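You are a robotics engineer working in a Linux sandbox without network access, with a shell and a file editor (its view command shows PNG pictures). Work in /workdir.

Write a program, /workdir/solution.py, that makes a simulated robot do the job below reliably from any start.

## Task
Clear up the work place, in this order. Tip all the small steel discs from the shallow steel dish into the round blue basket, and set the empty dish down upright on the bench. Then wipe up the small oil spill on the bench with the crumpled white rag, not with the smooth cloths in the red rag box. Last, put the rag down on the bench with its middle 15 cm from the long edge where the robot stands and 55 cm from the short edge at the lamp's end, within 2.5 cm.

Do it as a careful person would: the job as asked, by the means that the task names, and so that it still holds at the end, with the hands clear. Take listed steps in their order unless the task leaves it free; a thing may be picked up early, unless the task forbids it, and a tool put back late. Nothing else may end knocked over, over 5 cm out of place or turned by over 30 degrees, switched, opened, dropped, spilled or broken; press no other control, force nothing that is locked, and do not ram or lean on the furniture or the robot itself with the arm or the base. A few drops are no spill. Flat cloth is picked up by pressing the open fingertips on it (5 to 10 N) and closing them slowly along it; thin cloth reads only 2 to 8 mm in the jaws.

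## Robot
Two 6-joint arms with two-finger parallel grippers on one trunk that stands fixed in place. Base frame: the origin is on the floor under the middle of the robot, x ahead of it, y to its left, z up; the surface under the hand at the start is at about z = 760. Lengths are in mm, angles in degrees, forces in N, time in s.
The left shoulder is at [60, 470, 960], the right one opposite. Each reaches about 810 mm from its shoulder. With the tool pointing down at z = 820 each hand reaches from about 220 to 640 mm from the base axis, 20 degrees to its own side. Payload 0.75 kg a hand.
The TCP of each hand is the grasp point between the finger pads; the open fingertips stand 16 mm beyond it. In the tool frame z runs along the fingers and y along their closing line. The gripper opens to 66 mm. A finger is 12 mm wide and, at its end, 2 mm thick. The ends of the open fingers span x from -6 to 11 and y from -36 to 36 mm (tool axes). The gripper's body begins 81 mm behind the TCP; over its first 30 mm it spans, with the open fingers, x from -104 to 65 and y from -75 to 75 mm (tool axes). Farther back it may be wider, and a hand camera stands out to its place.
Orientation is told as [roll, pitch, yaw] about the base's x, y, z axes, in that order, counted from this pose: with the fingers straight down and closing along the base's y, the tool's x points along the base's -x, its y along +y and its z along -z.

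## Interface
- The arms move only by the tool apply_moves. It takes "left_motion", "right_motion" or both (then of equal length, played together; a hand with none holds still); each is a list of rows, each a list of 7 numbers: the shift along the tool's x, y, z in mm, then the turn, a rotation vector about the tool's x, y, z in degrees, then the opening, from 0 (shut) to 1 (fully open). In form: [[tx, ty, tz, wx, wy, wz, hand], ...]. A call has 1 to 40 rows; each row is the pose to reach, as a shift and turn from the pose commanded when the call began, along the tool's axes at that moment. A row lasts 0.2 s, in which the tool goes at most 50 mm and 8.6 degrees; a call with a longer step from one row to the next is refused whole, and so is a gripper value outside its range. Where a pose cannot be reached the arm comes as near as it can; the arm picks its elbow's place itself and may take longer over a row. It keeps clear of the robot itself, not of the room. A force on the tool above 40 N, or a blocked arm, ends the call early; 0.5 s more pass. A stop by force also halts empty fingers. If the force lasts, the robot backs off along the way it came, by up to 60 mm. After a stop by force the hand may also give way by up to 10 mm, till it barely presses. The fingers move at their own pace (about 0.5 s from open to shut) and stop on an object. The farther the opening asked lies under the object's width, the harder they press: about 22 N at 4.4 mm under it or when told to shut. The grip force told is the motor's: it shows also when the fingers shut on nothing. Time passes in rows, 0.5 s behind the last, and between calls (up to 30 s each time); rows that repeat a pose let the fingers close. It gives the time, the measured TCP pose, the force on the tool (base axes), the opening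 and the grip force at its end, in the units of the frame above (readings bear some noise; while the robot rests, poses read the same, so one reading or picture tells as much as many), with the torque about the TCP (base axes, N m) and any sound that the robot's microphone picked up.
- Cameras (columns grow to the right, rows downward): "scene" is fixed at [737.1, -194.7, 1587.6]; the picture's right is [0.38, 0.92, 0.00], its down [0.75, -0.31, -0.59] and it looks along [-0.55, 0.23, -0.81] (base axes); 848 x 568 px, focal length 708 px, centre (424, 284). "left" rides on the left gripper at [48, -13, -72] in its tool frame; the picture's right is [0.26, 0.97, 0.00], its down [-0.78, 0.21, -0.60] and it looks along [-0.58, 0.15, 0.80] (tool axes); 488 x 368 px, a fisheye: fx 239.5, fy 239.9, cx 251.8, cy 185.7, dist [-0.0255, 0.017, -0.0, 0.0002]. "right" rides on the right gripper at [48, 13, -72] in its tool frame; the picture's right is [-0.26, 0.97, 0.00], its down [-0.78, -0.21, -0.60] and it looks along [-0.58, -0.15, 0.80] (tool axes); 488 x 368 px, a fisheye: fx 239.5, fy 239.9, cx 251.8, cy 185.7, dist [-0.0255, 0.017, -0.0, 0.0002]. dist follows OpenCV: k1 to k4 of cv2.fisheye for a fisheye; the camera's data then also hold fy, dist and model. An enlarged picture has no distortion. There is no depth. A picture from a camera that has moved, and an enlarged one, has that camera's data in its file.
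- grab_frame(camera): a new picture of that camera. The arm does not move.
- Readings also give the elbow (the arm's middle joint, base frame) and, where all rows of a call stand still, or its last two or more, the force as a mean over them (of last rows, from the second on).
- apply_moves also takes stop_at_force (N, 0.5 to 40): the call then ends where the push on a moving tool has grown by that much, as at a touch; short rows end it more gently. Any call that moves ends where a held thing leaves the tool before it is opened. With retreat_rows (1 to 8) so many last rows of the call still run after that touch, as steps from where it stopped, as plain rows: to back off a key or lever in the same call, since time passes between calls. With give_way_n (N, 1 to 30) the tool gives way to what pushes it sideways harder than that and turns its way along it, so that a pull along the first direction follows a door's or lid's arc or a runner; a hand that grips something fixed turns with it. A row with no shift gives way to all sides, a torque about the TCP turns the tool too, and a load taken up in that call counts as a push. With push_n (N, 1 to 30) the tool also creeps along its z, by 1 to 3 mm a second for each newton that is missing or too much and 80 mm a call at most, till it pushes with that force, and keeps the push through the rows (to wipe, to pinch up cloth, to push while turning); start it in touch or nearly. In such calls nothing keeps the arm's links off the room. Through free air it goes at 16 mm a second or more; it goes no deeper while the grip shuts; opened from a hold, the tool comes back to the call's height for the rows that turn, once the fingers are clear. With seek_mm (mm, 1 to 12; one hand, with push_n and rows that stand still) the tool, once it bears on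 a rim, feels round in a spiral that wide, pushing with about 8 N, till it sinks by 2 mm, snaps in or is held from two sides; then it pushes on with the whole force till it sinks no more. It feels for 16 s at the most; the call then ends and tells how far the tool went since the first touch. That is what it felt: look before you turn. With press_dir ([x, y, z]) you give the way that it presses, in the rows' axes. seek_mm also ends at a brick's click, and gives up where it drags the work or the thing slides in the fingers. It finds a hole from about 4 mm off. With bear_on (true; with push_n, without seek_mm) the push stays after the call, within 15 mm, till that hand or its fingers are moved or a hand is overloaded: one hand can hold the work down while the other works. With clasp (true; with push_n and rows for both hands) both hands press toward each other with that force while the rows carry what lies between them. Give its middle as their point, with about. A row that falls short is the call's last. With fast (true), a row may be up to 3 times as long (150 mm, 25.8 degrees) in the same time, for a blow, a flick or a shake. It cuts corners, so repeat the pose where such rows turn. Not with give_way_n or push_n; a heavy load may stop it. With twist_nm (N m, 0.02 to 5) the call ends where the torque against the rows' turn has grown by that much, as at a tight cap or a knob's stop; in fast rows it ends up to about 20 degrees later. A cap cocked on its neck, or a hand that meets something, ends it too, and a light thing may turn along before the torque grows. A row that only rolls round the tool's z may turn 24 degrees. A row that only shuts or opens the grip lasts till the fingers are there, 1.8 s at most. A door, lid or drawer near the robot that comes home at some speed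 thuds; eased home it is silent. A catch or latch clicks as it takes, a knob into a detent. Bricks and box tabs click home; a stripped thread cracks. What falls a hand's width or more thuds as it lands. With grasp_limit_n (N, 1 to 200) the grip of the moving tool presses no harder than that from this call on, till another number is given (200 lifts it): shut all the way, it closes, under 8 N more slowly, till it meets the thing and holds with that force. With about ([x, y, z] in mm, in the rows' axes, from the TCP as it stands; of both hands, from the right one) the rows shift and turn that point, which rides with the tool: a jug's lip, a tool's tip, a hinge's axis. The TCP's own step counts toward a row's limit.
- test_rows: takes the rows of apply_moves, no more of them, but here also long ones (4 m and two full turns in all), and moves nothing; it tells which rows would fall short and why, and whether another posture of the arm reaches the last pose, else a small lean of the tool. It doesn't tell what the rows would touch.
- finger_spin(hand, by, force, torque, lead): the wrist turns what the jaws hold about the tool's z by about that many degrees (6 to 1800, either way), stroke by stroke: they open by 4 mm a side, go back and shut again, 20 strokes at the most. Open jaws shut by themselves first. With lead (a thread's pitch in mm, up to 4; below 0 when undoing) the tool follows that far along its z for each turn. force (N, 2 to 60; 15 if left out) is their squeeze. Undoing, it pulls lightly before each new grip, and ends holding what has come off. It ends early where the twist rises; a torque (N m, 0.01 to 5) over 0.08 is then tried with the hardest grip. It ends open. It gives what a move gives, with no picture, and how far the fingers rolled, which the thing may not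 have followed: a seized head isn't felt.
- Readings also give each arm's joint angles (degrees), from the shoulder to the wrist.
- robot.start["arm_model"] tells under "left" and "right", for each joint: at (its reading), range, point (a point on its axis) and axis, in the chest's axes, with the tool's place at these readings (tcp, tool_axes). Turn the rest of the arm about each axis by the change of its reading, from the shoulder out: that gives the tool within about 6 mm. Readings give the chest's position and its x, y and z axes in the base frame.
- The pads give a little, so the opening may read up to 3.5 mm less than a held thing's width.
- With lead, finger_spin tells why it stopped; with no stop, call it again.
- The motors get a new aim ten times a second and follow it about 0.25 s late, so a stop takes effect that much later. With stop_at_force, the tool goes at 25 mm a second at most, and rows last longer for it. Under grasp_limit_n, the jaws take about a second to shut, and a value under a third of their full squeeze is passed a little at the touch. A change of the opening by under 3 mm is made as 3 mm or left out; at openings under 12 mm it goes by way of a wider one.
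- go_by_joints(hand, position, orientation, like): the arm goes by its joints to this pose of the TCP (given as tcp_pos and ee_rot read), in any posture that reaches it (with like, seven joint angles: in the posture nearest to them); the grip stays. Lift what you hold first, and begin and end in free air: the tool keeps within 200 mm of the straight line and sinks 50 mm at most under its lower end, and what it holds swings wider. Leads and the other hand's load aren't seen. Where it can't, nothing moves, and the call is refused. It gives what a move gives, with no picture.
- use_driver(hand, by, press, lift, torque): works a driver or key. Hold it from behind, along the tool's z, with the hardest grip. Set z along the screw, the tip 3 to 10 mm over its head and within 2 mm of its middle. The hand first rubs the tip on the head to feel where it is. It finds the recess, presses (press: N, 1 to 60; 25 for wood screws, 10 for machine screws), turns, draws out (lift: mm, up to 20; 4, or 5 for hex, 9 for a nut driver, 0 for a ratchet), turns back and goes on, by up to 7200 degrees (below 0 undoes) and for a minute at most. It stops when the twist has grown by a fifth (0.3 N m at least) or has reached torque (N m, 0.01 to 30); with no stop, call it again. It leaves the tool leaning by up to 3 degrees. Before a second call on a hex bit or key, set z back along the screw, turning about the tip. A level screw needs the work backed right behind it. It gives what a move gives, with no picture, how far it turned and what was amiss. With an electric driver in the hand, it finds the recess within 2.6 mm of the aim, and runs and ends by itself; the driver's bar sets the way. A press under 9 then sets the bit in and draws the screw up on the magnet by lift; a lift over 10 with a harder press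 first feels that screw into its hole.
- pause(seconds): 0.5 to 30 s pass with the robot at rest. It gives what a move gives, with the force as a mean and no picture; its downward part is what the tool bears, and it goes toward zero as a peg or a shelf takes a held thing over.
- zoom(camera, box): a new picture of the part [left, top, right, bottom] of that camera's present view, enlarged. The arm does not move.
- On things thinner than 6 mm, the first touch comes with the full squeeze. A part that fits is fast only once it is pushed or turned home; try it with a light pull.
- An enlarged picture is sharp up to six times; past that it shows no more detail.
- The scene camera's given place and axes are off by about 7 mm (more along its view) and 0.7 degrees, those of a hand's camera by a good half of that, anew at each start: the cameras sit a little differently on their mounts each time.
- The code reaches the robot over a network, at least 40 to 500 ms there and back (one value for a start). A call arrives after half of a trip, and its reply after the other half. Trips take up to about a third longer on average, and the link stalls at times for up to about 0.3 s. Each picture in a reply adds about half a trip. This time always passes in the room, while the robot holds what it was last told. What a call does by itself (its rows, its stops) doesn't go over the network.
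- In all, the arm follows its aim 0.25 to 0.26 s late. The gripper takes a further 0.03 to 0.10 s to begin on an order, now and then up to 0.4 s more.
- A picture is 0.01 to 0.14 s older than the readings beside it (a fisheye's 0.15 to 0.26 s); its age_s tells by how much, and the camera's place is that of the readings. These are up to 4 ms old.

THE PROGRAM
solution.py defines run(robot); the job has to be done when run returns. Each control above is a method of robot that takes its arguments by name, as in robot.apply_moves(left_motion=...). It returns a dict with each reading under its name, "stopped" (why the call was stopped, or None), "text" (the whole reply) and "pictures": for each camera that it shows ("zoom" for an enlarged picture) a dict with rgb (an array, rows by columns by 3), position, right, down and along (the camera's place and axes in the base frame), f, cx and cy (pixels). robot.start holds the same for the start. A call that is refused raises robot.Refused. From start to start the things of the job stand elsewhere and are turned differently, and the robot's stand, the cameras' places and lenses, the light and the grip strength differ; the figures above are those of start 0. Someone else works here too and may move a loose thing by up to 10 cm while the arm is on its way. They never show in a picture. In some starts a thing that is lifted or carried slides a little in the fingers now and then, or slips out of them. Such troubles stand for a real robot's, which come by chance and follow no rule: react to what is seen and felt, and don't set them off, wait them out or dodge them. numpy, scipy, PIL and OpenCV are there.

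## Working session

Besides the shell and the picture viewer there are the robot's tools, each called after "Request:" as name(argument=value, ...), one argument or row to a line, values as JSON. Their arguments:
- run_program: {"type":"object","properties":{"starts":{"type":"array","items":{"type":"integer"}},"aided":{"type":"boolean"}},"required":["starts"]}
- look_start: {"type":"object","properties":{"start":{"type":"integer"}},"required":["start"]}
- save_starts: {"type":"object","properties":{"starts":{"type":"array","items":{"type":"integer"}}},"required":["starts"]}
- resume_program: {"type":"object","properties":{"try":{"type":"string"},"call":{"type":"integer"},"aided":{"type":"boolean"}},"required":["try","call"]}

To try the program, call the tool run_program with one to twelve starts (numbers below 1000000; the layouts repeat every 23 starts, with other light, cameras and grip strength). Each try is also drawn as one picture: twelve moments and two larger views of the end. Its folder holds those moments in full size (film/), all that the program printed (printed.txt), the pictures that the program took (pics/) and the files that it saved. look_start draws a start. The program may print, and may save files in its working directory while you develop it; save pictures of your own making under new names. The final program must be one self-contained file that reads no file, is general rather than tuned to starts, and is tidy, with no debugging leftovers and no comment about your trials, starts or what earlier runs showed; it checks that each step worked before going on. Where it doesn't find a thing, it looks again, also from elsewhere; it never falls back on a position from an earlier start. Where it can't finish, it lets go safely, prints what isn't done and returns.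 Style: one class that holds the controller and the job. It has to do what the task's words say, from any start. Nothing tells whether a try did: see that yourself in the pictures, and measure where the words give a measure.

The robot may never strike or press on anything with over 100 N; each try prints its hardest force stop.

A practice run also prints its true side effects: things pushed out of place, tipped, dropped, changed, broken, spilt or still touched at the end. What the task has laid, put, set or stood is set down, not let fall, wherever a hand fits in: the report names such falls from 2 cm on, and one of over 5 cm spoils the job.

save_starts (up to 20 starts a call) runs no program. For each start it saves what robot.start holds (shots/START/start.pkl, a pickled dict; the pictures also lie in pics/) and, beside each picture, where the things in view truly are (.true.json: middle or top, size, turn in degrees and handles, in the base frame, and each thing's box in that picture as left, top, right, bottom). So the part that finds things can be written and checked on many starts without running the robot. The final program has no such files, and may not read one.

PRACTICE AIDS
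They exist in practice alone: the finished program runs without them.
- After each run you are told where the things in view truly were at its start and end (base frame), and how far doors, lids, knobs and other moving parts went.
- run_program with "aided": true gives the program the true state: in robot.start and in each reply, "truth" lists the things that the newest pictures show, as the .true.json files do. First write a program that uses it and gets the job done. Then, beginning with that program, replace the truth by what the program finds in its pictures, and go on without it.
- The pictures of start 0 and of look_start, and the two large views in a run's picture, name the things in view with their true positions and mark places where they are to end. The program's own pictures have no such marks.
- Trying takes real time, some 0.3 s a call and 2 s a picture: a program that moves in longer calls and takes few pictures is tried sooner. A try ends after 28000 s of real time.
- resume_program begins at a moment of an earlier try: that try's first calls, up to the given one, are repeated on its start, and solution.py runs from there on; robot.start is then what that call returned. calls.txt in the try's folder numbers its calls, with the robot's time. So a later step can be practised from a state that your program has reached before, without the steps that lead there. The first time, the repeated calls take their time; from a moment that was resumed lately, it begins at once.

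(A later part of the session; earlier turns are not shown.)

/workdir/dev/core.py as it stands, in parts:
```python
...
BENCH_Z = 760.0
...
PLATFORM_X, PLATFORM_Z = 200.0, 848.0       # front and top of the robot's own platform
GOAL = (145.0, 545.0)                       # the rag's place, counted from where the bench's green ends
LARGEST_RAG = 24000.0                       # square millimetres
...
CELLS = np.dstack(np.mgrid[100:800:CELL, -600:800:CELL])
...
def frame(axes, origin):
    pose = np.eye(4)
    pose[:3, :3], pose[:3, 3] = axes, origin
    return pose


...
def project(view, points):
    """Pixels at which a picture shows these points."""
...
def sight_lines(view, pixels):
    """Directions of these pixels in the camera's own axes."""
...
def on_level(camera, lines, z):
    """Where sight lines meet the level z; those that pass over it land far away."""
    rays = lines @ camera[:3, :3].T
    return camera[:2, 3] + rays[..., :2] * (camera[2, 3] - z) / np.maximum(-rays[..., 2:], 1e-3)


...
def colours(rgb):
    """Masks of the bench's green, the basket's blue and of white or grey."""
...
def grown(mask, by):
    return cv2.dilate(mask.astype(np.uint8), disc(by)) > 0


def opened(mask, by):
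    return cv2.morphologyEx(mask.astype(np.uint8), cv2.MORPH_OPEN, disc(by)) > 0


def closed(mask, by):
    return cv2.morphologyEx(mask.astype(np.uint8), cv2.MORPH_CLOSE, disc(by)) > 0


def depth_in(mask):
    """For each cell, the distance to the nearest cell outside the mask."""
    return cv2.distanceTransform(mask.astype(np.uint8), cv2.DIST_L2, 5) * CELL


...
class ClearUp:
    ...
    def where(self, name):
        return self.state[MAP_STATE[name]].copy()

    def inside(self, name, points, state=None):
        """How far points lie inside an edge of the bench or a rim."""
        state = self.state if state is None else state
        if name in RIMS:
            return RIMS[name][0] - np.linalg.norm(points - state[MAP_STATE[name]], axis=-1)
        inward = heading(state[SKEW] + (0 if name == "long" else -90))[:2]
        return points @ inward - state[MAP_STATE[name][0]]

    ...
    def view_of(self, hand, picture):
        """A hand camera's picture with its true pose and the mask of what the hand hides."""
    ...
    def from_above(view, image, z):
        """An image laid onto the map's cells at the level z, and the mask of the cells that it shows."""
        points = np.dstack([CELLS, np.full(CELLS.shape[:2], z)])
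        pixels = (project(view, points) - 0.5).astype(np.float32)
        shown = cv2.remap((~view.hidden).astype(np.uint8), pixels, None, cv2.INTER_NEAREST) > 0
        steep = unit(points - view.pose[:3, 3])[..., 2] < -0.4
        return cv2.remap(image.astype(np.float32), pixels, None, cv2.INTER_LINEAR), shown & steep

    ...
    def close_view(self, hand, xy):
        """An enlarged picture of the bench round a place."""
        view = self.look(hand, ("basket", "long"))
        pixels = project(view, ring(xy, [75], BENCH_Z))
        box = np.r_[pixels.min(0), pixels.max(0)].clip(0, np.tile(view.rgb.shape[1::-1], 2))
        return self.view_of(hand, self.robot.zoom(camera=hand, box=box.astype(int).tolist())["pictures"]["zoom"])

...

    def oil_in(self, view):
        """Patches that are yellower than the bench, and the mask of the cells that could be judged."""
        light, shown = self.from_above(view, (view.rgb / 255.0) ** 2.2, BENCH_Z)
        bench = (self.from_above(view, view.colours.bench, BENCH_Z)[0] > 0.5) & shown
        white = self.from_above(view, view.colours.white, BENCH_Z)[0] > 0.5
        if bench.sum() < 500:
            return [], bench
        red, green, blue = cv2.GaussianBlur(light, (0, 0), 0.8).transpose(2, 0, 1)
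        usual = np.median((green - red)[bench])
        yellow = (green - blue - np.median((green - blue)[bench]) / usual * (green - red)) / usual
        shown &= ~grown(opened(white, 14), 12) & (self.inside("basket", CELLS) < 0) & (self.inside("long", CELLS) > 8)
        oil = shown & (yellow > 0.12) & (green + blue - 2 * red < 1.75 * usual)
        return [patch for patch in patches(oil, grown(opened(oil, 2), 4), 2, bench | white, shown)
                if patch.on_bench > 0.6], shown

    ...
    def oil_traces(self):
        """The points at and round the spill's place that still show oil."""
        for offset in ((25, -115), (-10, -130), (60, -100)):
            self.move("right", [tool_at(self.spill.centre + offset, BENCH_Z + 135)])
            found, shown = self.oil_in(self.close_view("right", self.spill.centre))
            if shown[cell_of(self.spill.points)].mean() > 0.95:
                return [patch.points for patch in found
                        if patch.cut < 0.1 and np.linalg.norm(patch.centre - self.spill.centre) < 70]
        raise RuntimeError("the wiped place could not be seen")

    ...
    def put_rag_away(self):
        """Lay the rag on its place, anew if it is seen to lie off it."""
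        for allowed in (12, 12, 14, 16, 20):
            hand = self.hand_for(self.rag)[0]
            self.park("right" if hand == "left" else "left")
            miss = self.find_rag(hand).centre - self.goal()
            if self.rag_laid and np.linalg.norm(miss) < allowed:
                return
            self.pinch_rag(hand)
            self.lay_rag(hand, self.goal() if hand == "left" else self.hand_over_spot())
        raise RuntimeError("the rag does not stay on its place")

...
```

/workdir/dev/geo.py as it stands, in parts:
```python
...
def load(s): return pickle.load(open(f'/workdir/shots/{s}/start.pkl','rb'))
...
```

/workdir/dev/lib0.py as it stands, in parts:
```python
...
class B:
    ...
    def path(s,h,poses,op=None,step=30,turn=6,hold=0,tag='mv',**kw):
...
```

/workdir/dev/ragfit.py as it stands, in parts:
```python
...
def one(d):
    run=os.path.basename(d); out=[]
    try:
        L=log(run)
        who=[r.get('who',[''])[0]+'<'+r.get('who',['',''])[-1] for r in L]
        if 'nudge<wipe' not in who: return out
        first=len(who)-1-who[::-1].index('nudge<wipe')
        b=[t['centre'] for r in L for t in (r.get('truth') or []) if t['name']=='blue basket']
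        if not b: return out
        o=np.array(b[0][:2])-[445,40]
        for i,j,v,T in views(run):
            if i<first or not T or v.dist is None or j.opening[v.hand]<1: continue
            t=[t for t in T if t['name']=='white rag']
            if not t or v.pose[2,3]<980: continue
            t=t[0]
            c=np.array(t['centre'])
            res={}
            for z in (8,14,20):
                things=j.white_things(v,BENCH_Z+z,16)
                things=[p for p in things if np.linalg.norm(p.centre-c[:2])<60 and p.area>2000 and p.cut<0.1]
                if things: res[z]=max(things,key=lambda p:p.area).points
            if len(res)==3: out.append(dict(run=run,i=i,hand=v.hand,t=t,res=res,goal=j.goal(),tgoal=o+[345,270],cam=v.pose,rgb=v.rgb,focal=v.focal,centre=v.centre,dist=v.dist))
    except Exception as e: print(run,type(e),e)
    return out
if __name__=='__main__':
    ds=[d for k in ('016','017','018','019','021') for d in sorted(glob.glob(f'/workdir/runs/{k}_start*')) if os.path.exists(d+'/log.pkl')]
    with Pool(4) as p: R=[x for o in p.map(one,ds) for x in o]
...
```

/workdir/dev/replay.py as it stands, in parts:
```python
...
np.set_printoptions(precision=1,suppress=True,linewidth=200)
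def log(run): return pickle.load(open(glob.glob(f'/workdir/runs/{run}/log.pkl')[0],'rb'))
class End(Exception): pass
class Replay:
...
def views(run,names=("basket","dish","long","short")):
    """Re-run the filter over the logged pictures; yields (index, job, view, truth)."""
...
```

```bash
cd /workdir/dev; cat > ragfit2.py <<'E'
import pickle,numpy as np,cv2
np.set_printoptions(precision=1,suppress=True,linewidth=200)
R=pickle.load(open('ragfit.pkl','rb'))
near=[r for r in R if r['hand']=='left' and np.linalg.norm(np.array(r['t']['centre'][:2])-r['tgoal'])<50]
print(len(R),len(near))
print('goal est - true',np.mean([r['goal']-r['tgoal'] for r in near],0),np.std([r['goal']-r['tgoal'] for r in near],0))
def hullc(p):
    m=cv2.moments(cv2.convexHull(p.astype(np.float32))); return np.array([m['m10'],m['m01']])/m['m00']
def core_(p,k):
    img=np.zeros((400,800),np.uint8); ij=((p-[100,-600])/2).astype(int); img[ij[:,0],ij[:,1]]=1
    d=cv2.distanceTransform(img,cv2.DIST_L2,5)[ij[:,0],ij[:,1]]**k
    return (p*d[:,None]).sum(0)/d.sum()
for name,f in (('mean',lambda p:p.mean(0)),('bbox',lambda p:(p.min(0)+p.max(0))/2),('hull',hullc),('core1',lambda p:core_(p,1)),('core2',lambda p:core_(p,2))):
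  for z in (8,14,20):
    for lab,S in (('near',near),('all',R)):
        e=np.array([np.array(r['t']['centre'][:2])-r['tgoal']-(f(r['res'][z])-r['goal']) for r in S]) if lab=='near' else np.array([np.array(r['t']['centre'][:2])-f(r['res'][z]) for r in S])
        print(name,z,lab,'mean',e.mean(0),'sd',e.std(0),'max',np.linalg.norm(e-e.mean(0),axis=1).max().round(1),end='   |  ')
    print()
for r in near:
    t=np.array(r['t']['centre'][:2])-r['tgoal']; m=r['res'][8].mean(0)-r['goal']
    print(r['run'],'true',t,'meas',m,'diff',t-m,'top',r['t']['top_z'],'area',len(r['res'][8])*4)
E
python3 ragfit2.py
```

```text
72 33
goal est - true [-0.2 -3.2] [4.9 4.4]
mean 8 near mean [-0.5  1.4] sd [4.5 5.8] max 19.3   |  mean 8 all mean [3.7 4.9] sd [6.6 4.5] max 20.2   |  
mean 14 near mean [1.6 1. ] sd [4.4 5.6] max 18.9   |  mean 14 all mean [5.4 3.8] sd [6.4 4.4] max 20.1   |  
mean 20 near mean [3.5 0.8] sd [4.3 5.4] max 18.2   |  mean 20 all mean [7.  2.7] sd [6.2 4.4] max 20.2   |  
bbox 8 near mean [0.2 3.4] sd [5.2 6. ] max 15.8   |  bbox 8 all mean [3.5 5.8] sd [7.3 4.3] max 21.5   |  
bbox 14 near mean [2.2 2.8] sd [5.1 5.6] max 15.3   |  bbox 14 all mean [5.2 4.6] sd [7.1 4.3] max 21.4   |  
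bbox 20 near mean [4.  2.6] sd [5.2 5.7] max 15.2   |  bbox 20 all mean [6.7 3.6] sd [7.  4.5] max 20.4   |  
hull 8 near mean [-0.3  2.7] sd [4.4 5.3] max 17.5   |  hull 8 all mean [3.8 5.6] sd [6.6 3.9] max 21.1   |  
hull 14 near mean [1.7 2.2] sd [4.3 5. ] max 17.2   |  hull 14 all mean [5.5 4.5] sd [6.4 3.9] max 21.0   |  
hull 20 near mean [3.6 1.9] sd [4.3 4.9] max 16.7   |  hull 20 all mean [7.1 3.4] sd [6.2 4. ] max 21.0   |  
core1 8 near mean [-0.2  0.7] sd [4.7 6.1] max 20.2   |  core1 8 all mean [3.7 4.4] sd [6.5 4.8] max 19.0   |  
core1 14 near mean [1.7 0.4] sd [4.5 5.9] max 19.6   |  core1 14 all mean [5.4 3.3] sd [6.3 4.7] max 18.9   |  
core1 20 near mean [3.7 0. ] sd [4.4 5.7] max 19.0   |  core1 20 all mean [7.  2.2] sd [6.1 4.7] max 19.1   |  
core2 8 near mean [-0.1  0.2] sd [5.  6.3] max 20.8   |  core2 8 all mean [3.8 4. ] sd [6.5 5.1] max 19.9   |  
core2 14 near mean [ 1.9 -0.1] sd [4.8 6.1] max 20.0   |  core2 14 all mean [5.4 2.9] sd [6.3 5. ] max 19.1   |  
core2 20 near mean [ 3.8 -0.5] sd [4.6 5.9] max 19.5   |  core2 20 all mean [7.1 1.9] sd [6.1 4.9] max 18.0   |  
018_start11 true [-4.  1.] meas [ 4.3 -2.4] diff [-8.3  3.4] top 802.0 area 4724
018_start20 true [ 4. -6.] meas [ 1.1 -1.3] diff [ 2.9 -4.7] top 797.0 area 6232
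018_start28 true [7. 2.] meas [12.5  6.4] diff [-5.5 -4.4] top 793.0 area 2848
018_start31 true [ 7. 12.] meas [3.4 8.3] diff [3.6 3.7] top 782.0 area 6476
018_start32 true [5. 5.] meas [ 4.8 22.8] diff [  0.2 -17.8] top 787.0 area 3016
018_start33 true [-1. 12.] meas [4.6 1.2] diff [-5.6 10.8] top 802.0 area 4444
018_start34 true [ 2. 18.] meas [ 5.5 11.1] diff [-3.5  6.9] top 799.0 area 5408
018_start34 true [2. 7.] meas [5.9 4.5] diff [-3.9  2.5] top 803.0 area 4132
018_start35 true [ 2. 15.] meas [-3.8 15.8] diff [ 5.8 -0.8] top 788.0 area 6232
018_start35 true [ 3. -9.] meas [-0.4 -7.6] diff [ 3.4 -1.4] top 799.0 area 4016
018_start36 true [-3. 14.] meas [-2.1  8.1] diff [-0.9  5.9] top 785.0 area 7368
018_start38 true [ 4. 13.] meas [-3.1 20.3] diff [ 7.1 -7.3] top 797.0 area 3584
018_start7 true [-2.  4.] meas [-3.3  1.5] diff [1.3 2.5] top 793.0 area 5316
019_start24 true [ 7. 15.] meas [6.1 4.6] diff [ 0.9 10.4] top 793.0 area 5676
019_start26 true [ 0. -2.] meas [-1.1 -6.1] diff [1.1 4.1] top 791.0 area 5136
019_start27 true [4. 1.] meas [15.2  9. ] diff [-11.2  -8. ] top 786.0 area 3524
019_start29 true [ 4. 12.] meas [-0.1 11.4] diff [4.1 0.6] top 792.0 area 4300
019_start39 true [4. 5.] meas [ 0.6 -5.2] diff [ 3.4 10.2] top 785.0 area 7148
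019_start40 true [-1.  0.] meas [ 0.3 -5.4] diff [-1.3  5.4] top 788.0 area 7436
019_start43 true [7. 9.] meas [8.1 4.2] diff [-1.1  4.8] top 790.0 area 5580
019_start45 true [-4. 16.] meas [-0.4 18.9] diff [-3.6 -2.9] top 797.0 area 3428
019_start46 true [-5.  3.] meas [ 3.6 -1.6] diff [-8.6  4.6] top 797.0 area 5072
021_start108 true [-1.  3.] meas [-2.1 -3.8] diff [1.1 6.8] top 788.0 area 6520
021_start109 true [8. 3.] meas [ 8.  -0.2] diff [0.  3.2] top 796.0 area 4832
021_start111 true [2. 6.] meas [3.4 4. ] diff [-1.4  2. ] top 797.0 area 3420
021_start112 true [ 3. -5.] meas [ 1.5 -4.8] diff [ 1.5 -0.2] top 797.0 area 6420
021_start113 true [ 7. -1.] meas [2.7 1. ] diff [ 4.3 -2. ] top 788.0 area 5412
021_start114 true [8. 6.] meas [13.7 10.9] diff [-5.7 -4.9] top 795.0 area 3548
021_start115 true [-3. -5.] meas [ -1.6 -11. ] diff [-1.4  6. ] top 799.0 area 5156
021_start93 true [10.  9.] meas [8.7 5.9] diff [1.3 3.1] top 802.0 area 5012
021_start95 true [ 4. -1.] meas [-1.9 -3.1] diff [5.9 2.1] top 793.0 area 6068
021_start96 true [ 9. 11.] meas [14.7  6.9] diff [-5.7  4.1] top 793.0 area 4360
021_start98 true [-1. 11.] meas [-5.7 11.7] diff [ 4.7 -0.7] top 784.0 area 5152
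```

```bash
cd /workdir/dev; cat > ragfit3.py <<'E'
import pickle,numpy as np,cv2
from core import *
R=pickle.load(open('ragfit.pkl','rb'))
near=[r for r in R if r['hand']=='left' and np.linalg.norm(np.array(r['t']['centre'][:2])-r['tgoal'])<50]
def err(r): return np.array(r['t']['centre'][:2])-r['tgoal']-(r['res'][8].mean(0)-r['goal'])
near.sort(key=lambda r:-np.linalg.norm(err(r)))
ims=[]
for r in near[:12]:
    v=SimpleNamespace(pose=r['cam'],focal=r['focal'],centre=r['centre'],dist=r['dist'])
    c=r['res'][8].mean(0)
    g=np.dstack(np.mgrid[-90:90:.5,-90:90:.5])+c
    px=(project(v,np.dstack([g,np.full(g.shape[:2],768.)]))-.5).astype(np.float32)
    im=cv2.remap(r['rgb'][...,::-1].copy(),px,None,cv2.INTER_CUBIC)
    m=np.zeros(g.shape[:2],np.uint8)
    for p in r['res'][8]:
        i,j=((p-c+90)*2).astype(int); m[max(i-2,0):i+2,max(j-2,0):j+2]=1
    cv2.drawContours(im,cv2.findContours(m,cv2.RETR_LIST,cv2.CHAIN_APPROX_NONE)[0],-1,(255,0,255),1)
    def dot(p,col): i,j=((p-c+90)*2).astype(int); cv2.circle(im,(int(j),int(i)),4,col,-1)
    dot(c,(255,0,255)); dot(c+err(r),(0,0,255))
    for k in r['t']['corners']: dot(np.array(k[:2])-r['tgoal']+r['goal'],(0,200,255))
    cv2.putText(im,r['run']+str(err(r).round()),(4,350),0,.55,(0,255,255),1); ims.append(im)
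cv2.imwrite('t.png',np.vstack([np.hstack(ims[i:i+4]) for i in range(0,12,4)]))
E
python3 ragfit3.py
```

```text
(no output)
```

View /workdir/dev/t.png

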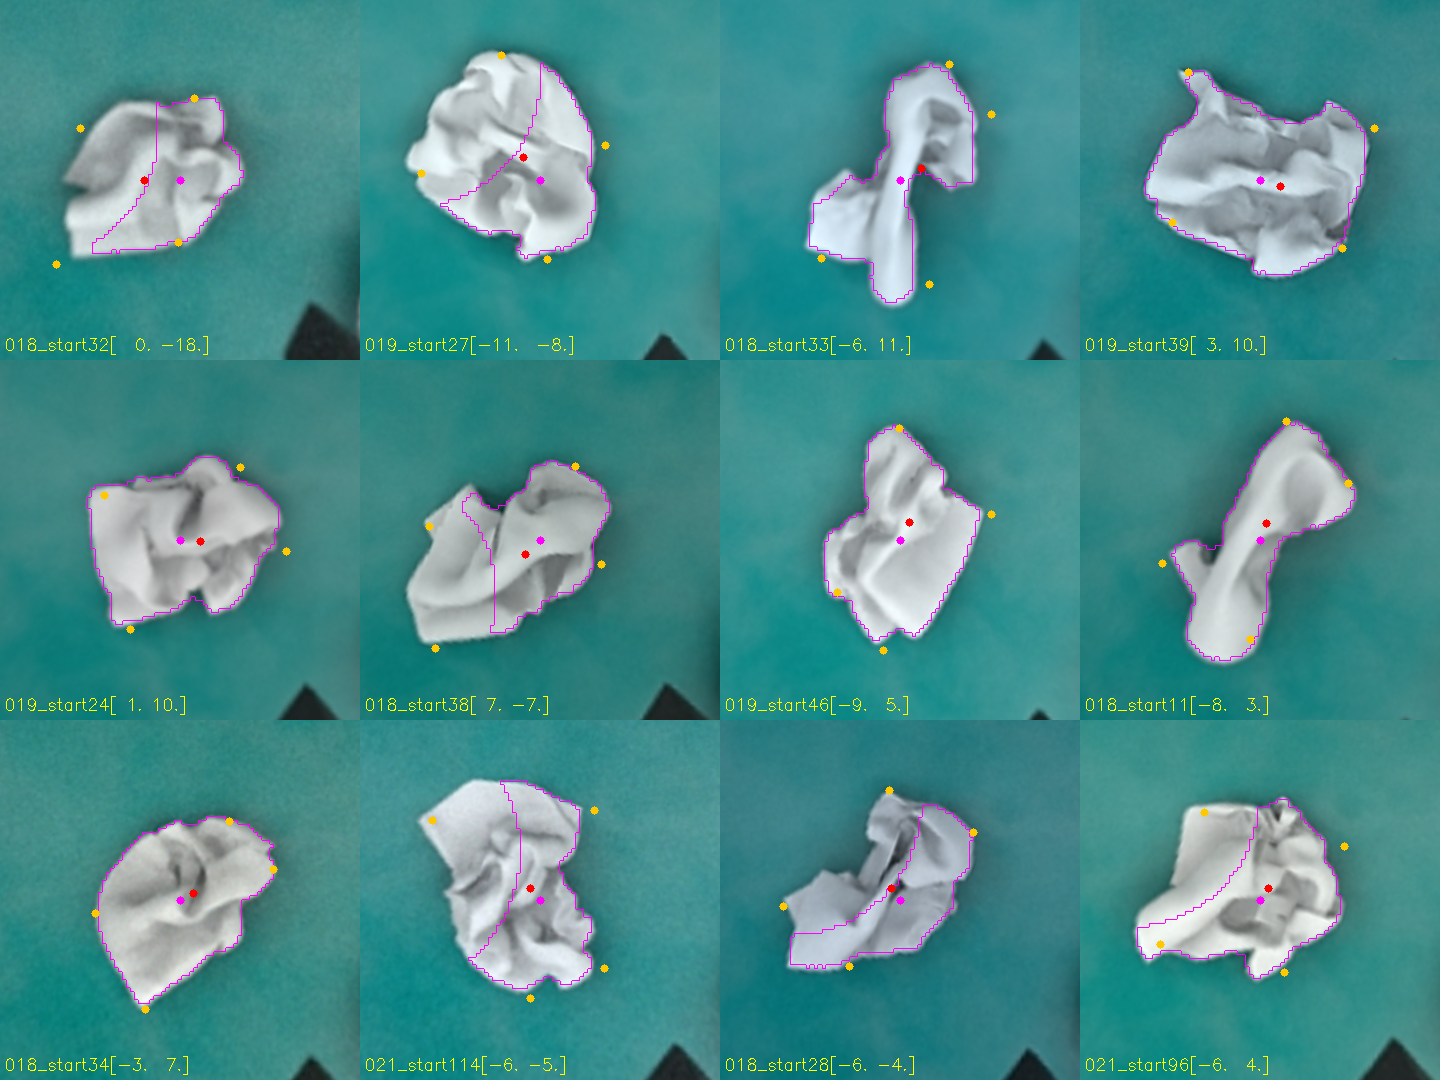

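```bash
cd /workdir/dev; python3 - <<'E'
s=open('ragfit.py').read()
s=s.replace("""        for i,j,v,T in views(run):
            if i<first or not T or v.dist is None or j.opening[v.hand]<1: continue
""","""        j=ClearUp(Replay(L)); j.mount_known={'left','right'}
        for i in range(first,len(L)-1):
            r=L[i]
            if 'left_tcp_pos' in r: j.reading=r
            if r['call']!='grab_frame' or not r.get('truth'): continue
            h=r['args']['camera']; T=r['truth']
            if j.reading[h+'_width']<64: continue
            j.state=L[i+1]['state'].copy(); v=j.view_of(h,r['pictures'][h])
""").replace("('016','017','018','019','021')","('012','013','014','015','016','017','018','019','021')")
open('ragfit.py','w').write(s)
E
python3 ragfit.py; python3 ragfit2.py
```

```text
56 84
{'name': 'white rag', 'centre': [293.0, -5.0, 768.0], 'corners': [[344.0, -42.0, 762.0], [328.0, 34.0, 769.0], [260.0, 35.0, 767.0], [280.0, -64.0, 767.0]], 'top_z': 783.0, 'own_corners': [[288.0, -55.0, 760.0], [311.0, -40.0, 760.0], [296.0, 7.0, 760.0], [267.0, 7.0, 767.0]], 'lies_open': 0.39}
84 40
goal est - true [-1.5 -3.8] [4.8 4.3]
mean 8 near mean [0.5 2.8] sd [3.4 4.4] max 9.6   |  mean 8 all mean [4.8 5.5] sd [5.8 3.4] max 20.0   |  
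mean 14 near mean [2.5 2.4] sd [3.4 4.4] max 9.9   |  mean 14 all mean [6.5 4.4] sd [5.7 3.7] max 19.8   |  
mean 20 near mean [4.4 1.9] sd [3.4 4.4] max 9.9   |  mean 20 all mean [8.1 3.3] sd [5.5 4. ] max 19.8   |  
bbox 8 near mean [0.8 3.4] sd [5.2 5.3] max 13.2   |  bbox 8 all mean [4.6 5.6] sd [6.8 3.8] max 21.6   |  
bbox 14 near mean [2.7 3. ] sd [5.2 5.3] max 13.7   |  bbox 14 all mean [6.2 4.6] sd [6.7 4. ] max 20.5   |  
bbox 20 near mean [4.6 2.6] sd [5.2 5.2] max 13.3   |  bbox 20 all mean [7.8 3.5] sd [6.6 4.5] max 20.9   |  
hull 8 near mean [0.5 3.1] sd [3.8 4.5] max 10.8   |  hull 8 all mean [4.9 5.8] sd [5.9 3.4] max 21.6   |  
hull 14 near mean [2.5 2.7] sd [3.7 4.4] max 10.5   |  hull 14 all mean [6.6 4.7] sd [5.7 3.6] max 20.8   |  
hull 20 near mean [4.4 2.2] sd [3.7 4.4] max 10.3   |  hull 20 all mean [8.2 3.6] sd [5.6 4. ] max 20.7   |  
core1 8 near mean [0.6 2.6] sd [3.5 4.6] max 10.8   |  core1 8 all mean [4.8 5.3] sd [5.8 3.6] max 18.7   |  
core1 14 near mean [2.5 2.1] sd [3.5 4.5] max 10.9   |  core1 14 all mean [6.5 4.2] sd [5.7 3.8] max 18.5   |  
core1 20 near mean [4.5 1.6] sd [3.4 4.5] max 10.6   |  core1 20 all mean [8.1 3. ] sd [5.5 4.1] max 18.9   |  
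core2 8 near mean [0.7 2.4] sd [3.6 4.7] max 12.0   |  core2 8 all mean [4.8 5.1] sd [5.8 3.8] max 17.1   |  
core2 14 near mean [2.6 1.9] sd [3.6 4.7] max 12.2   |  core2 14 all mean [6.4 4. ] sd [5.7 4. ] max 17.0   |  
core2 20 near mean [4.6 1.4] sd [3.6 4.6] max 11.7   |  core2 20 all mean [8.1 2.9] sd [5.6 4.3] max 17.7   |  
015_start23 true [-7. 12.] meas [-8.3  2.9] diff [1.3 9.1] top 783.0 area 6212
015_start25 true [-3.  2.] meas [1.3 0.4] diff [-4.3  1.6] top 804.0 area 4564
015_start30 true [ 1. -4.] meas [-3.9  1.6] diff [ 4.9 -5.6] top 796.0 area 6292
018_start11 true [-4.  1.] meas [ 4.1 -1.7] diff [-8.1  2.7] top 802.0 area 4728
018_start20 true [ 4. -6.] meas [ 0.4 -0.2] diff [ 3.6 -5.8] top 797.0 area 6152
018_start28 true [7. 2.] meas [ 6.1 -0.1] diff [0.9 2.1] top 793.0 area 4808
018_start31 true [ 7. 12.] meas [3.  9.2] diff [4.  2.8] top 782.0 area 6420
018_start32 true [5. 5.] meas [3.1 9. ] diff [ 1.9 -4. ] top 787.0 area 5304
018_start33 true [-1. 12.] meas [4.6 2.4] diff [-5.6  9.6] top 802.0 area 4568
018_start34 true [ 2. 18.] meas [ 5.5 11.9] diff [-3.5  6.1] top 799.0 area 5396
018_start34 true [2. 7.] meas [5.6 5.6] diff [-3.6  1.4] top 803.0 area 4160
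018_start35 true [ 2. 15.] meas [-3.6 16.8] diff [ 5.6 -1.8] top 788.0 area 6208
018_start35 true [ 3. -9.] meas [-0.  -6.2] diff [ 3.  -2.8] top 799.0 area 3988
018_start36 true [-3. 14.] meas [-2.  10.2] diff [-1.   3.8] top 785.0 area 7380
018_start37 true [6. 6.] meas [1.7 4.9] diff [4.3 1.1] top 781.0 area 6412
018_start38 true [ 4. 13.] meas [3.3 6.1] diff [0.7 6.9] top 797.0 area 5760
018_start7 true [-2.  4.] meas [-3.7  2.9] diff [1.7 1.1] top 793.0 area 5344
019_start24 true [ 7. 15.] meas [5.5 5.6] diff [1.5 9.4] top 793.0 area 5656
019_start26 true [ 0. -2.] meas [-1.4 -4.8] diff [1.4 2.8] top 791.0 area 5132
019_start27 true [4. 1.] meas [ 1.7 -4.5] diff [2.3 5.5] top 786.0 area 6648
019_start29 true [ 4. 12.] meas [2.5 5.9] diff [1.5 6.1] top 792.0 area 5440
019_start39 true [4. 5.] meas [ 0.4 -4.1] diff [3.6 9.1] top 785.0 area 7156
019_start40 true [-1.  0.] meas [ 0.2 -4.3] diff [-1.2  4.3] top 788.0 area 7416
019_start41 true [-2. -2.] meas [-2.8  2.6] diff [ 0.8 -4.6] top 786.0 area 6484
019_start43 true [7. 9.] meas [8.  5.4] diff [-1.   3.6] top 790.0 area 5600
019_start44 true [7. 2.] meas [5.  3.1] diff [ 2.  -1.1] top 794.0 area 4640
019_start45 true [-4. 16.] meas [0.5 5. ] diff [-4.5 11. ] top 797.0 area 5544
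019_start46 true [-5.  3.] meas [3.9 1.5] diff [-8.9  1.5] top 797.0 area 5108
021_start108 true [-1.  3.] meas [-2.3 -2.4] diff [1.3 5.4] top 788.0 area 6496
021_start109 true [8. 3.] meas [7.9 1.2] diff [0.1 1.8] top 796.0 area 4856
021_start110 true [0. 5.] meas [1.4 6.2] diff [-1.4 -1.2] top 805.0 area 3992
021_start111 true [2. 6.] meas [3.5 3.9] diff [-1.5  2.1] top 797.0 area 3428
021_start112 true [ 3. -5.] meas [ 0.8 -3.6] diff [ 2.2 -1.4] top 797.0 area 6336
021_start113 true [ 7. -1.] meas [2.7 1.2] diff [ 4.3 -2.2] top 788.0 area 5428
021_start114 true [8. 6.] meas [ 3.8 -0.5] diff [4.2 6.5] top 795.0 area 6292
021_start115 true [-3. -5.] meas [-1.7 -7.5] diff [-1.3  2.5] top 799.0 area 5132
021_start93 true [10.  9.] meas [8.6 6.1] diff [1.4 2.9] top 802.0 area 5000
021_start95 true [ 4. -1.] meas [-2.  -2.7] diff [6.  1.7] top 793.0 area 6092
021_start96 true [ 9. 11.] meas [7.4 0.5] diff [ 1.6 10.5] top 793.0 area 6156
021_start98 true [-1. 11.] meas [-2.4  1.8] diff [1.4 9.2] top 784.0 area 7236
```

```bash
cd /workdir/dev; cat > drops.py <<'E'
"""All zoom pictures of logged runs: strongest yellow blob near the spill."""
from replay import *
import os,sys
from multiprocessing import Pool
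def one(d):
    run=os.path.basename(d); out=[]; L=log(run)
    j=ClearUp(Replay(L)); j.mount_known={'left','right'}
    for i in range(1,len(L)-1):
        r=L[i]
        if 'left_tcp_pos' in r: j.reading=r
        if r['call']!='zoom': continue
        j.opening['right']=0; j.state=L[i]['state'].copy(); view=j.view_of('right',r['pictures']['zoom'])
        light, shown = j.from_above(view, (view.rgb / 255.0) ** 2.2, BENCH_Z)
        bench = (j.from_above(view, view.colours.bench, BENCH_Z)[0] > 0.5) & shown
        white = j.from_above(view, view.colours.white, BENCH_Z)[0] > 0.5
        red, green, blue = cv2.GaussianBlur(light, (0, 0), 0.8).transpose(2, 0, 1)
        usual = np.median((green - red)[bench])
        yellow = (green - blue - np.median((green - blue)[bench]) / usual * (green - red)) / usual
        shown &= ~grown(opened(white, 14), 12) & (j.inside("basket", CELLS) < 0) & (j.inside("long", CELLS) > 8)
        mid=on_level(view.pose,sight_lines(view,np.array(view.rgb.shape[1::-1])/2),BENCH_Z)
        ok=(depth_in(shown)>6)&(np.linalg.norm(CELLS-mid,axis=2)<70)&(green + blue - 2 * red < 1.75 * usual)
        y=np.where(ok,yellow,0); k=np.unravel_index(y.argmax(),y.shape)
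        px=project(view,np.r_[CELLS[k],BENCH_Z]).astype(int)
        crop=cv2.getRectSubPix(view.rgb,(120,120),(float(px[0]),float(px[1])))
        now=[p for p in j.oil_in(view)[0] if p.cut<0.1 and np.linalg.norm(p.centre-mid)<70]
        out.append((run,i,float(y.max()),int((y>.12).sum()),len(now),crop))
    return out
if __name__=='__main__':
    ds=[d for k in ('018','019','020','021') for d in sorted(glob.glob(f'/workdir/runs/{k}_start*')) if os.path.exists(d+'/log.pkl')]
    with Pool(2) as p: R=[x for o in p.map(one,ds) for x in o]
    R.sort(key=lambda r:-r[2]); print(len(R)); print([(round(r[2],2),r[3],r[4]) for r in R])
    ims=[]
    for r in R[:40]:
        im=cv2.resize(r[5][...,::-1],(180,180)); cv2.putText(im,f'{r[2]:.2f} n{r[3]} f{r[4]}',(4,174),0,.5,(0,255,255),1); ims.append(im)
    cv2.imwrite('t.png',np.vstack([np.hstack(ims[i:i+8]) for i in range(0,40,8)]))
E
python3 drops.py
```

```text
96
[(0.33, 80, 2), (0.27, 34, 1), (0.26, 39, 1), (0.26, 54, 1), (0.24, 28, 1), (0.22, 11, 1), (0.2, 14, 1), (0.09, 0, 0), (0.07, 0, 0), (0.06, 0, 0), (0.06, 0, 0), (0.04, 0, 0), (0.04, 0, 0), (0.04, 0, 0), (0.04, 0, 0), (0.04, 0, 0), (0.04, 0, 0), (0.03, 0, 0), (0.03, 0, 0), (0.03, 0, 0), (0.03, 0, 0), (0.03, 0, 0), (0.03, 0, 0), (0.03, 0, 0), (0.03, 0, 0), (0.03, 0, 0), (0.03, 0, 0), (0.03, 0, 0), (0.03, 0, 0), (0.03, 0, 0), (0.03, 0, 0), (0.03, 0, 0), (0.03, 0, 0), (0.03, 0, 0), (0.03, 0, 0), (0.03, 0, 0), (0.03, 0, 0), (0.03, 0, 0), (0.03, 0, 0), (0.02, 0, 0), (0.02, 0, 0), (0.02, 0, 0), (0.02, 0, 0), (0.02, 0, 0), (0.02, 0, 0), (0.02, 0, 0), (0.02, 0, 0), (0.02, 0, 0), (0.02, 0, 0), (0.02, 0, 0), (0.02, 0, 0), (0.02, 0, 0), (0.02, 0, 0), (0.02, 0, 0), (0.02, 0, 0), (0.02, 0, 0), (0.02, 0, 0), (0.02, 0, 0), (0.02, 0, 0), (0.02, 0, 0), (0.02, 0, 0), (0.02, 0, 0),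 (0.02, 0, 0), (0.02, 0, 0), (0.02, 0, 0), (0.02, 0, 0), (0.02, 0, 0), (0.02, 0, 0), (0.02, 0, 0), (0.02, 0, 0), (0.02, 0, 0), (0.02, 0, 0), (0.02, 0, 0), (0.02, 0, 0), (0.02, 0, 0), (0.02, 0, 0), (0.02, 0, 0), (0.02, 0, 0), (0.02, 0, 0), (0.02, 0, 0), (0.01, 0, 0), (0.01, 0, 0), (0.01, 0, 0), (0.01, 0, 0), (0.01, 0, 0), (0.01, 0, 0), (0.0, 0, 0), (0.0, 0, 0), (0.0, 0, 0), (0.0, 0, 0), (0.0, 0, 0), (0.0, 0, 0), (0.0, 0, 0), (0.0, 0, 0), (0.0, 0, 0), (0.0, 0, 0)]
```

View /workdir/dev/t.png

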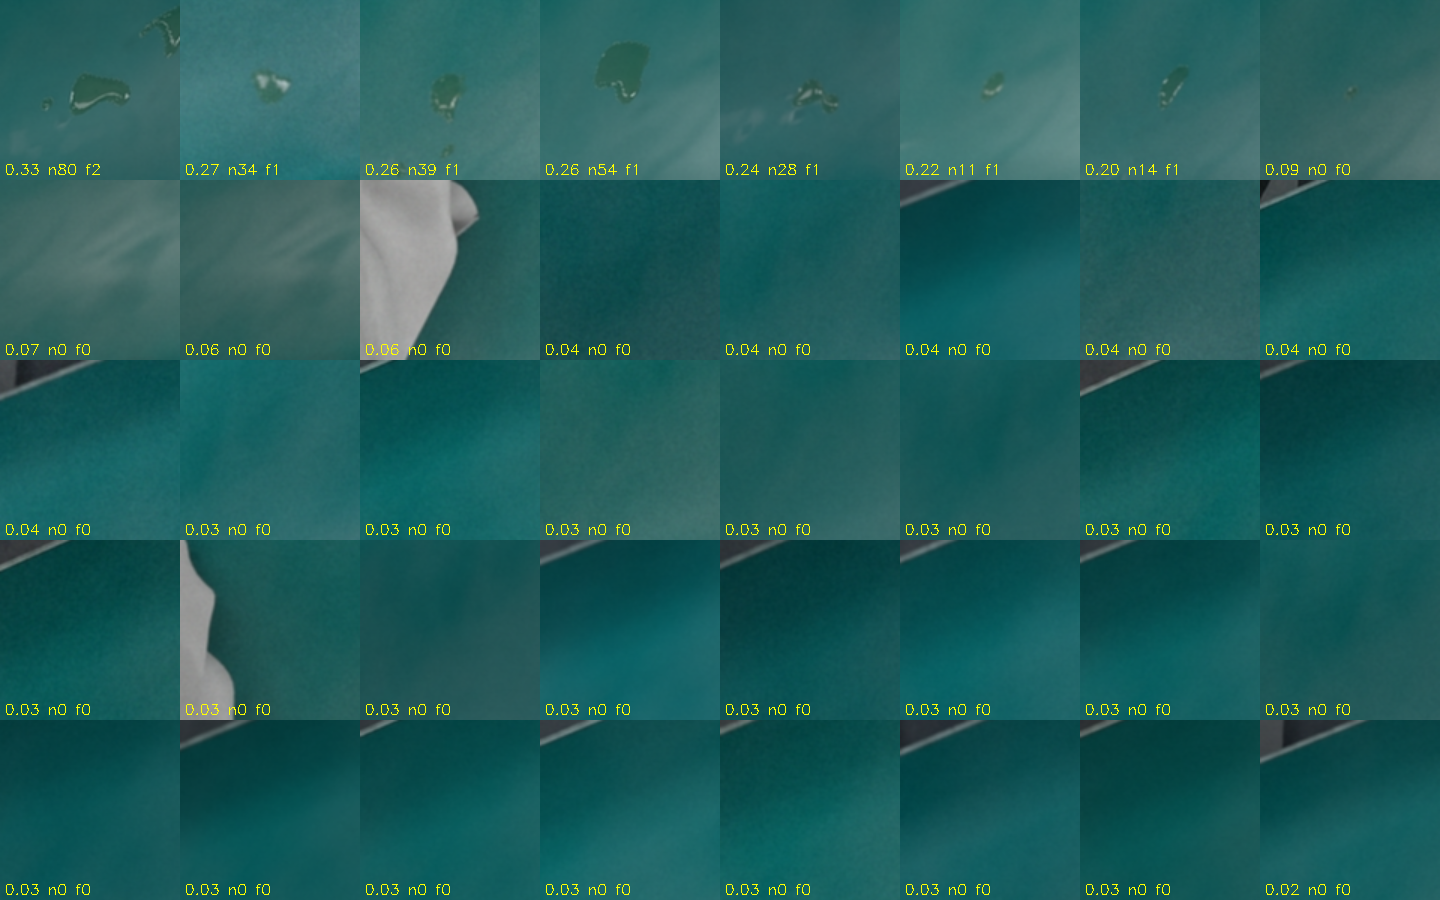

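```bash
cd /workdir/dev; cat > d2308.py <<'E'
import json,cv2,numpy as np,sys,glob
from core import *
def score(png):
    J=json.load(open(png[:-4]+'.json')); rgb=cv2.imread(png)[...,::-1].copy()
    v=SimpleNamespace(rgb=rgb,pose=frame(np.c_[J['right'],J['down'],J['along']],J['position']),focal=np.array([J['f']]*2),centre=np.array([J['cx'],J['cy']]),dist=None,hidden=np.zeros(rgb.shape[:2],bool),colours=colours(rgb))
    fa=ClearUp.from_above
    light,shown=fa(v,(rgb/255.)**2.2,BENCH_Z); bench=(fa(v,v.colours.bench,BENCH_Z)[0]>.5)&shown
    red,green,blue=cv2.GaussianBlur(light,(0,0),.8).transpose(2,0,1); usual=np.median((green-red)[bench])
    yellow=(green-blue-np.median((green-blue)[bench])/usual*(green-red))/usual
    mid=on_level(v.pose,sight_lines(v,np.array(rgb.shape[1::-1])/2),BENCH_Z)
    ok=(depth_in(closed(bench,10))>10)&(np.linalg.norm(CELLS-mid,axis=2)<70)
    return yellow*ok,(green+blue-2*red)/usual
if __name__=='__main__':
    y,g=score('/workdir/runs/022_start2308/pics/109_zoom.png'); k=np.unravel_index(y.argmax(),y.shape)
    np.set_printoptions(precision=2,suppress=True,linewidth=200)
    print(y[k[0]-3:k[0]+4,k[1]-3:k[1]+4]); print(g[k[0]-3:k[0]+4,k[1]-3:k[1]+4])
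    for p in sorted(glob.glob(f'/workdir/runs/{sys.argv[1]}_start*/pics/*zoom.png')): print(p.split('/')[3][4:],p[-12:-9],round(float(score(p)[0].max()),2),end='; ')
E
python3 d2308.py 022
```

```text
[[-0.    0.    0.01  0.02  0.01 -0.   -0.01]
 [-0.    0.01  0.05  0.08  0.05  0.01 -0.01]
 [-0.    0.02  0.1   0.14  0.11  0.04 -0.  ]
 [ 0.    0.02  0.1   0.17  0.15  0.06  0.  ]
 [ 0.    0.02  0.06  0.13  0.13  0.05  0.  ]
 [ 0.    0.01  0.02  0.05  0.06  0.03  0.01]
 [ 0.    0.01  0.01  0.02  0.02  0.02  0.01]]
[[1.89 1.89 1.88 1.85 1.86 1.88 1.88]
 [1.86 1.8  1.69 1.63 1.71 1.84 1.87]
 [1.78 1.65 1.44 1.31 1.45 1.74 1.86]
 [1.75 1.61 1.38 1.18 1.31 1.66 1.83]
 [1.76 1.66 1.48 1.3  1.39 1.66 1.81]
 [1.77 1.71 1.64 1.59 1.61 1.72 1.8 ]
 [1.77 1.75 1.74 1.74 1.74 1.76 1.78]]
start2300 115 0.05; start2300 127 0.04; start2301 110 0.03; start2301 122 0.03; start2302 113 0.03; start2302 117 0.02; start2302 121 0.05; start2302 134 0.03; start2303 113 0.08; start2303 125 0.07; start2304 110 0.06; start2304 122 0.06; start2305 113 0.03; start2305 126 0.03; start2306 110 0.08; start2306 122 0.08; start2307 113 0.04; start2307 126 0.03; start2308 109 0.17; start2308 121 0.07; start2309 114 0.05; start2309 127 0.05; start2310 109 0.04; start2310 121 0.04; start2311 115 0.03; start2311 127 0.03; 
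```

```bash
cd /workdir/dev; cp core.py core_022.py; python3 - <<'E'
s=open('core.py').read()
def rep(a,b):
    global s
    assert s.count(a)==1,(a,s.count(a)); s=s.replace(a,b)
rep("GOAL = (145.0, 545.0) ","GOAL = (145.0, 548.0) ")
rep("for allowed in (12, 12, 14, 16, 20):","for allowed in (10, 10, 12, 14, 18):")
rep('''    def oil_in(self, view):
        """Patches that are yellower than the bench, and the mask of the cells that could be judged."""''',
'''    def oil_in(self, view, speck=2.0):
        """Patches that are yellower than the bench and wider than specks, and the cells that could be judged."""''')
rep("grown(opened(oil, 2), 4)","grown(opened(oil, speck), 4)")
rep('self.oil_in(self.close_view("right", self.spill.centre))','self.oil_in(self.close_view("right", self.spill.centre), speck=0)')
open('core.py','w').write(s)
d=open('drops.py').read().replace("j.oil_in(view)[0]","j.oil_in(view,0)[0]").replace("('018','019','020','021')","('015','016','017','018','019','020','021')")
open('drops.py','w').write(d)
E
diff core_022.py core.py; awk 'length>120' core.py; python3 drops.py
```

```text
27c27
< GOAL = (145.0, 545.0)                       # the rag's place, counted from where the bench's green ends
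---
> GOAL = (145.0, 548.0)                       # the rag's place, counted from where the bench's green ends
629,630c629,630
<     def oil_in(self, view):
<         """Patches that are yellower than the bench, and the mask of the cells that could be judged."""
---
>     def oil_in(self, view, speck=2.0):
>         """Patches that are yellower than the bench and wider than specks, and the cells that could be judged."""
641c641
<         return [patch for patch in patches(oil, grown(opened(oil, 2), 4), 2, bench | white, shown)
---
>         return [patch for patch in patches(oil, grown(opened(oil, speck), 4), 2, bench | white, shown)
1090c1090
<             found, shown = self.oil_in(self.close_view("right", self.spill.centre))
---
>             found, shown = self.oil_in(self.close_view("right", self.spill.centre), speck=0)
1122c1122
<         for allowed in (12, 12, 14, 16, 20):
---
>         for allowed in (10, 10, 12, 14, 18):
102
[(0.33, 80, 2), (0.27, 34, 1), (0.26, 39, 3), (0.26, 54, 1), (0.24, 28, 1), (0.22, 11, 1), (0.2, 14, 1), (0.09, 0, 0), (0.07, 0, 0), (0.06, 0, 0), (0.06, 0, 0), (0.04, 0, 0), (0.04, 0, 0), (0.04, 0, 0), (0.04, 0, 0), (0.04, 0, 0), (0.04, 0, 0), (0.03, 0, 0), (0.03, 0, 0), (0.03, 0, 0), (0.03, 0, 0), (0.03, 0, 0), (0.03, 0, 0), (0.03, 0, 0), (0.03, 0, 0), (0.03, 0, 0), (0.03, 0, 0), (0.03, 0, 0), (0.03, 0, 0), (0.03, 0, 0), (0.03, 0, 0), (0.03, 0, 0), (0.03, 0, 0), (0.03, 0, 0), (0.03, 0, 0), (0.03, 0, 0), (0.03, 0, 0), (0.03, 0, 0), (0.03, 0, 0), (0.03, 0, 0), (0.03, 0, 0), (0.02, 0, 0), (0.02, 0, 0), (0.02, 0, 0), (0.02, 0, 0), (0.02, 0, 0), (0.02, 0, 0), (0.02, 0, 0), (0.02, 0, 0), (0.02, 0, 0), (0.02, 0, 0), (0.02, 0, 0), (0.02, 0, 0), (0.02, 0, 0), (0.02, 0, 0), (0.02, 0, 0), (0.02, 0, 0), (0.02, 0, 0), (0.02, 0, 0), (0.02, 0, 0), (0.02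, 0, 0), (0.02, 0, 0), (0.02, 0, 0), (0.02, 0, 0), (0.02, 0, 0), (0.02, 0, 0), (0.02, 0, 0), (0.02, 0, 0), (0.02, 0, 0), (0.02, 0, 0), (0.02, 0, 0), (0.02, 0, 0), (0.02, 0, 0), (0.02, 0, 0), (0.02, 0, 0), (0.02, 0, 0), (0.02, 0, 0), (0.02, 0, 0), (0.02, 0, 0), (0.02, 0, 0), (0.02, 0, 0), (0.02, 0, 0), (0.02, 0, 0), (0.02, 0, 0), (0.01, 0, 0), (0.01, 0, 0), (0.01, 0, 0), (0.01, 0, 0), (0.01, 0, 0), (0.01, 0, 0), (0.01, 0, 0), (0.01, 0, 0), (0.0, 0, 0), (0.0, 0, 0), (0.0, 0, 0), (0.0, 0, 0), (0.0, 0, 0), (0.0, 0, 0), (0.0, 0, 0), (0.0, 0, 0), (0.0, 0, 0), (0.0, 0, 0)]
```

```bash
cd /workdir; cp dev/core.py solution.py; md5sum solution.py; python3 -c "import ast;ast.parse(open('solution.py').read())"
```

```text
b9943eec943cf741cb3f34b0f86994eb  solution.py
```

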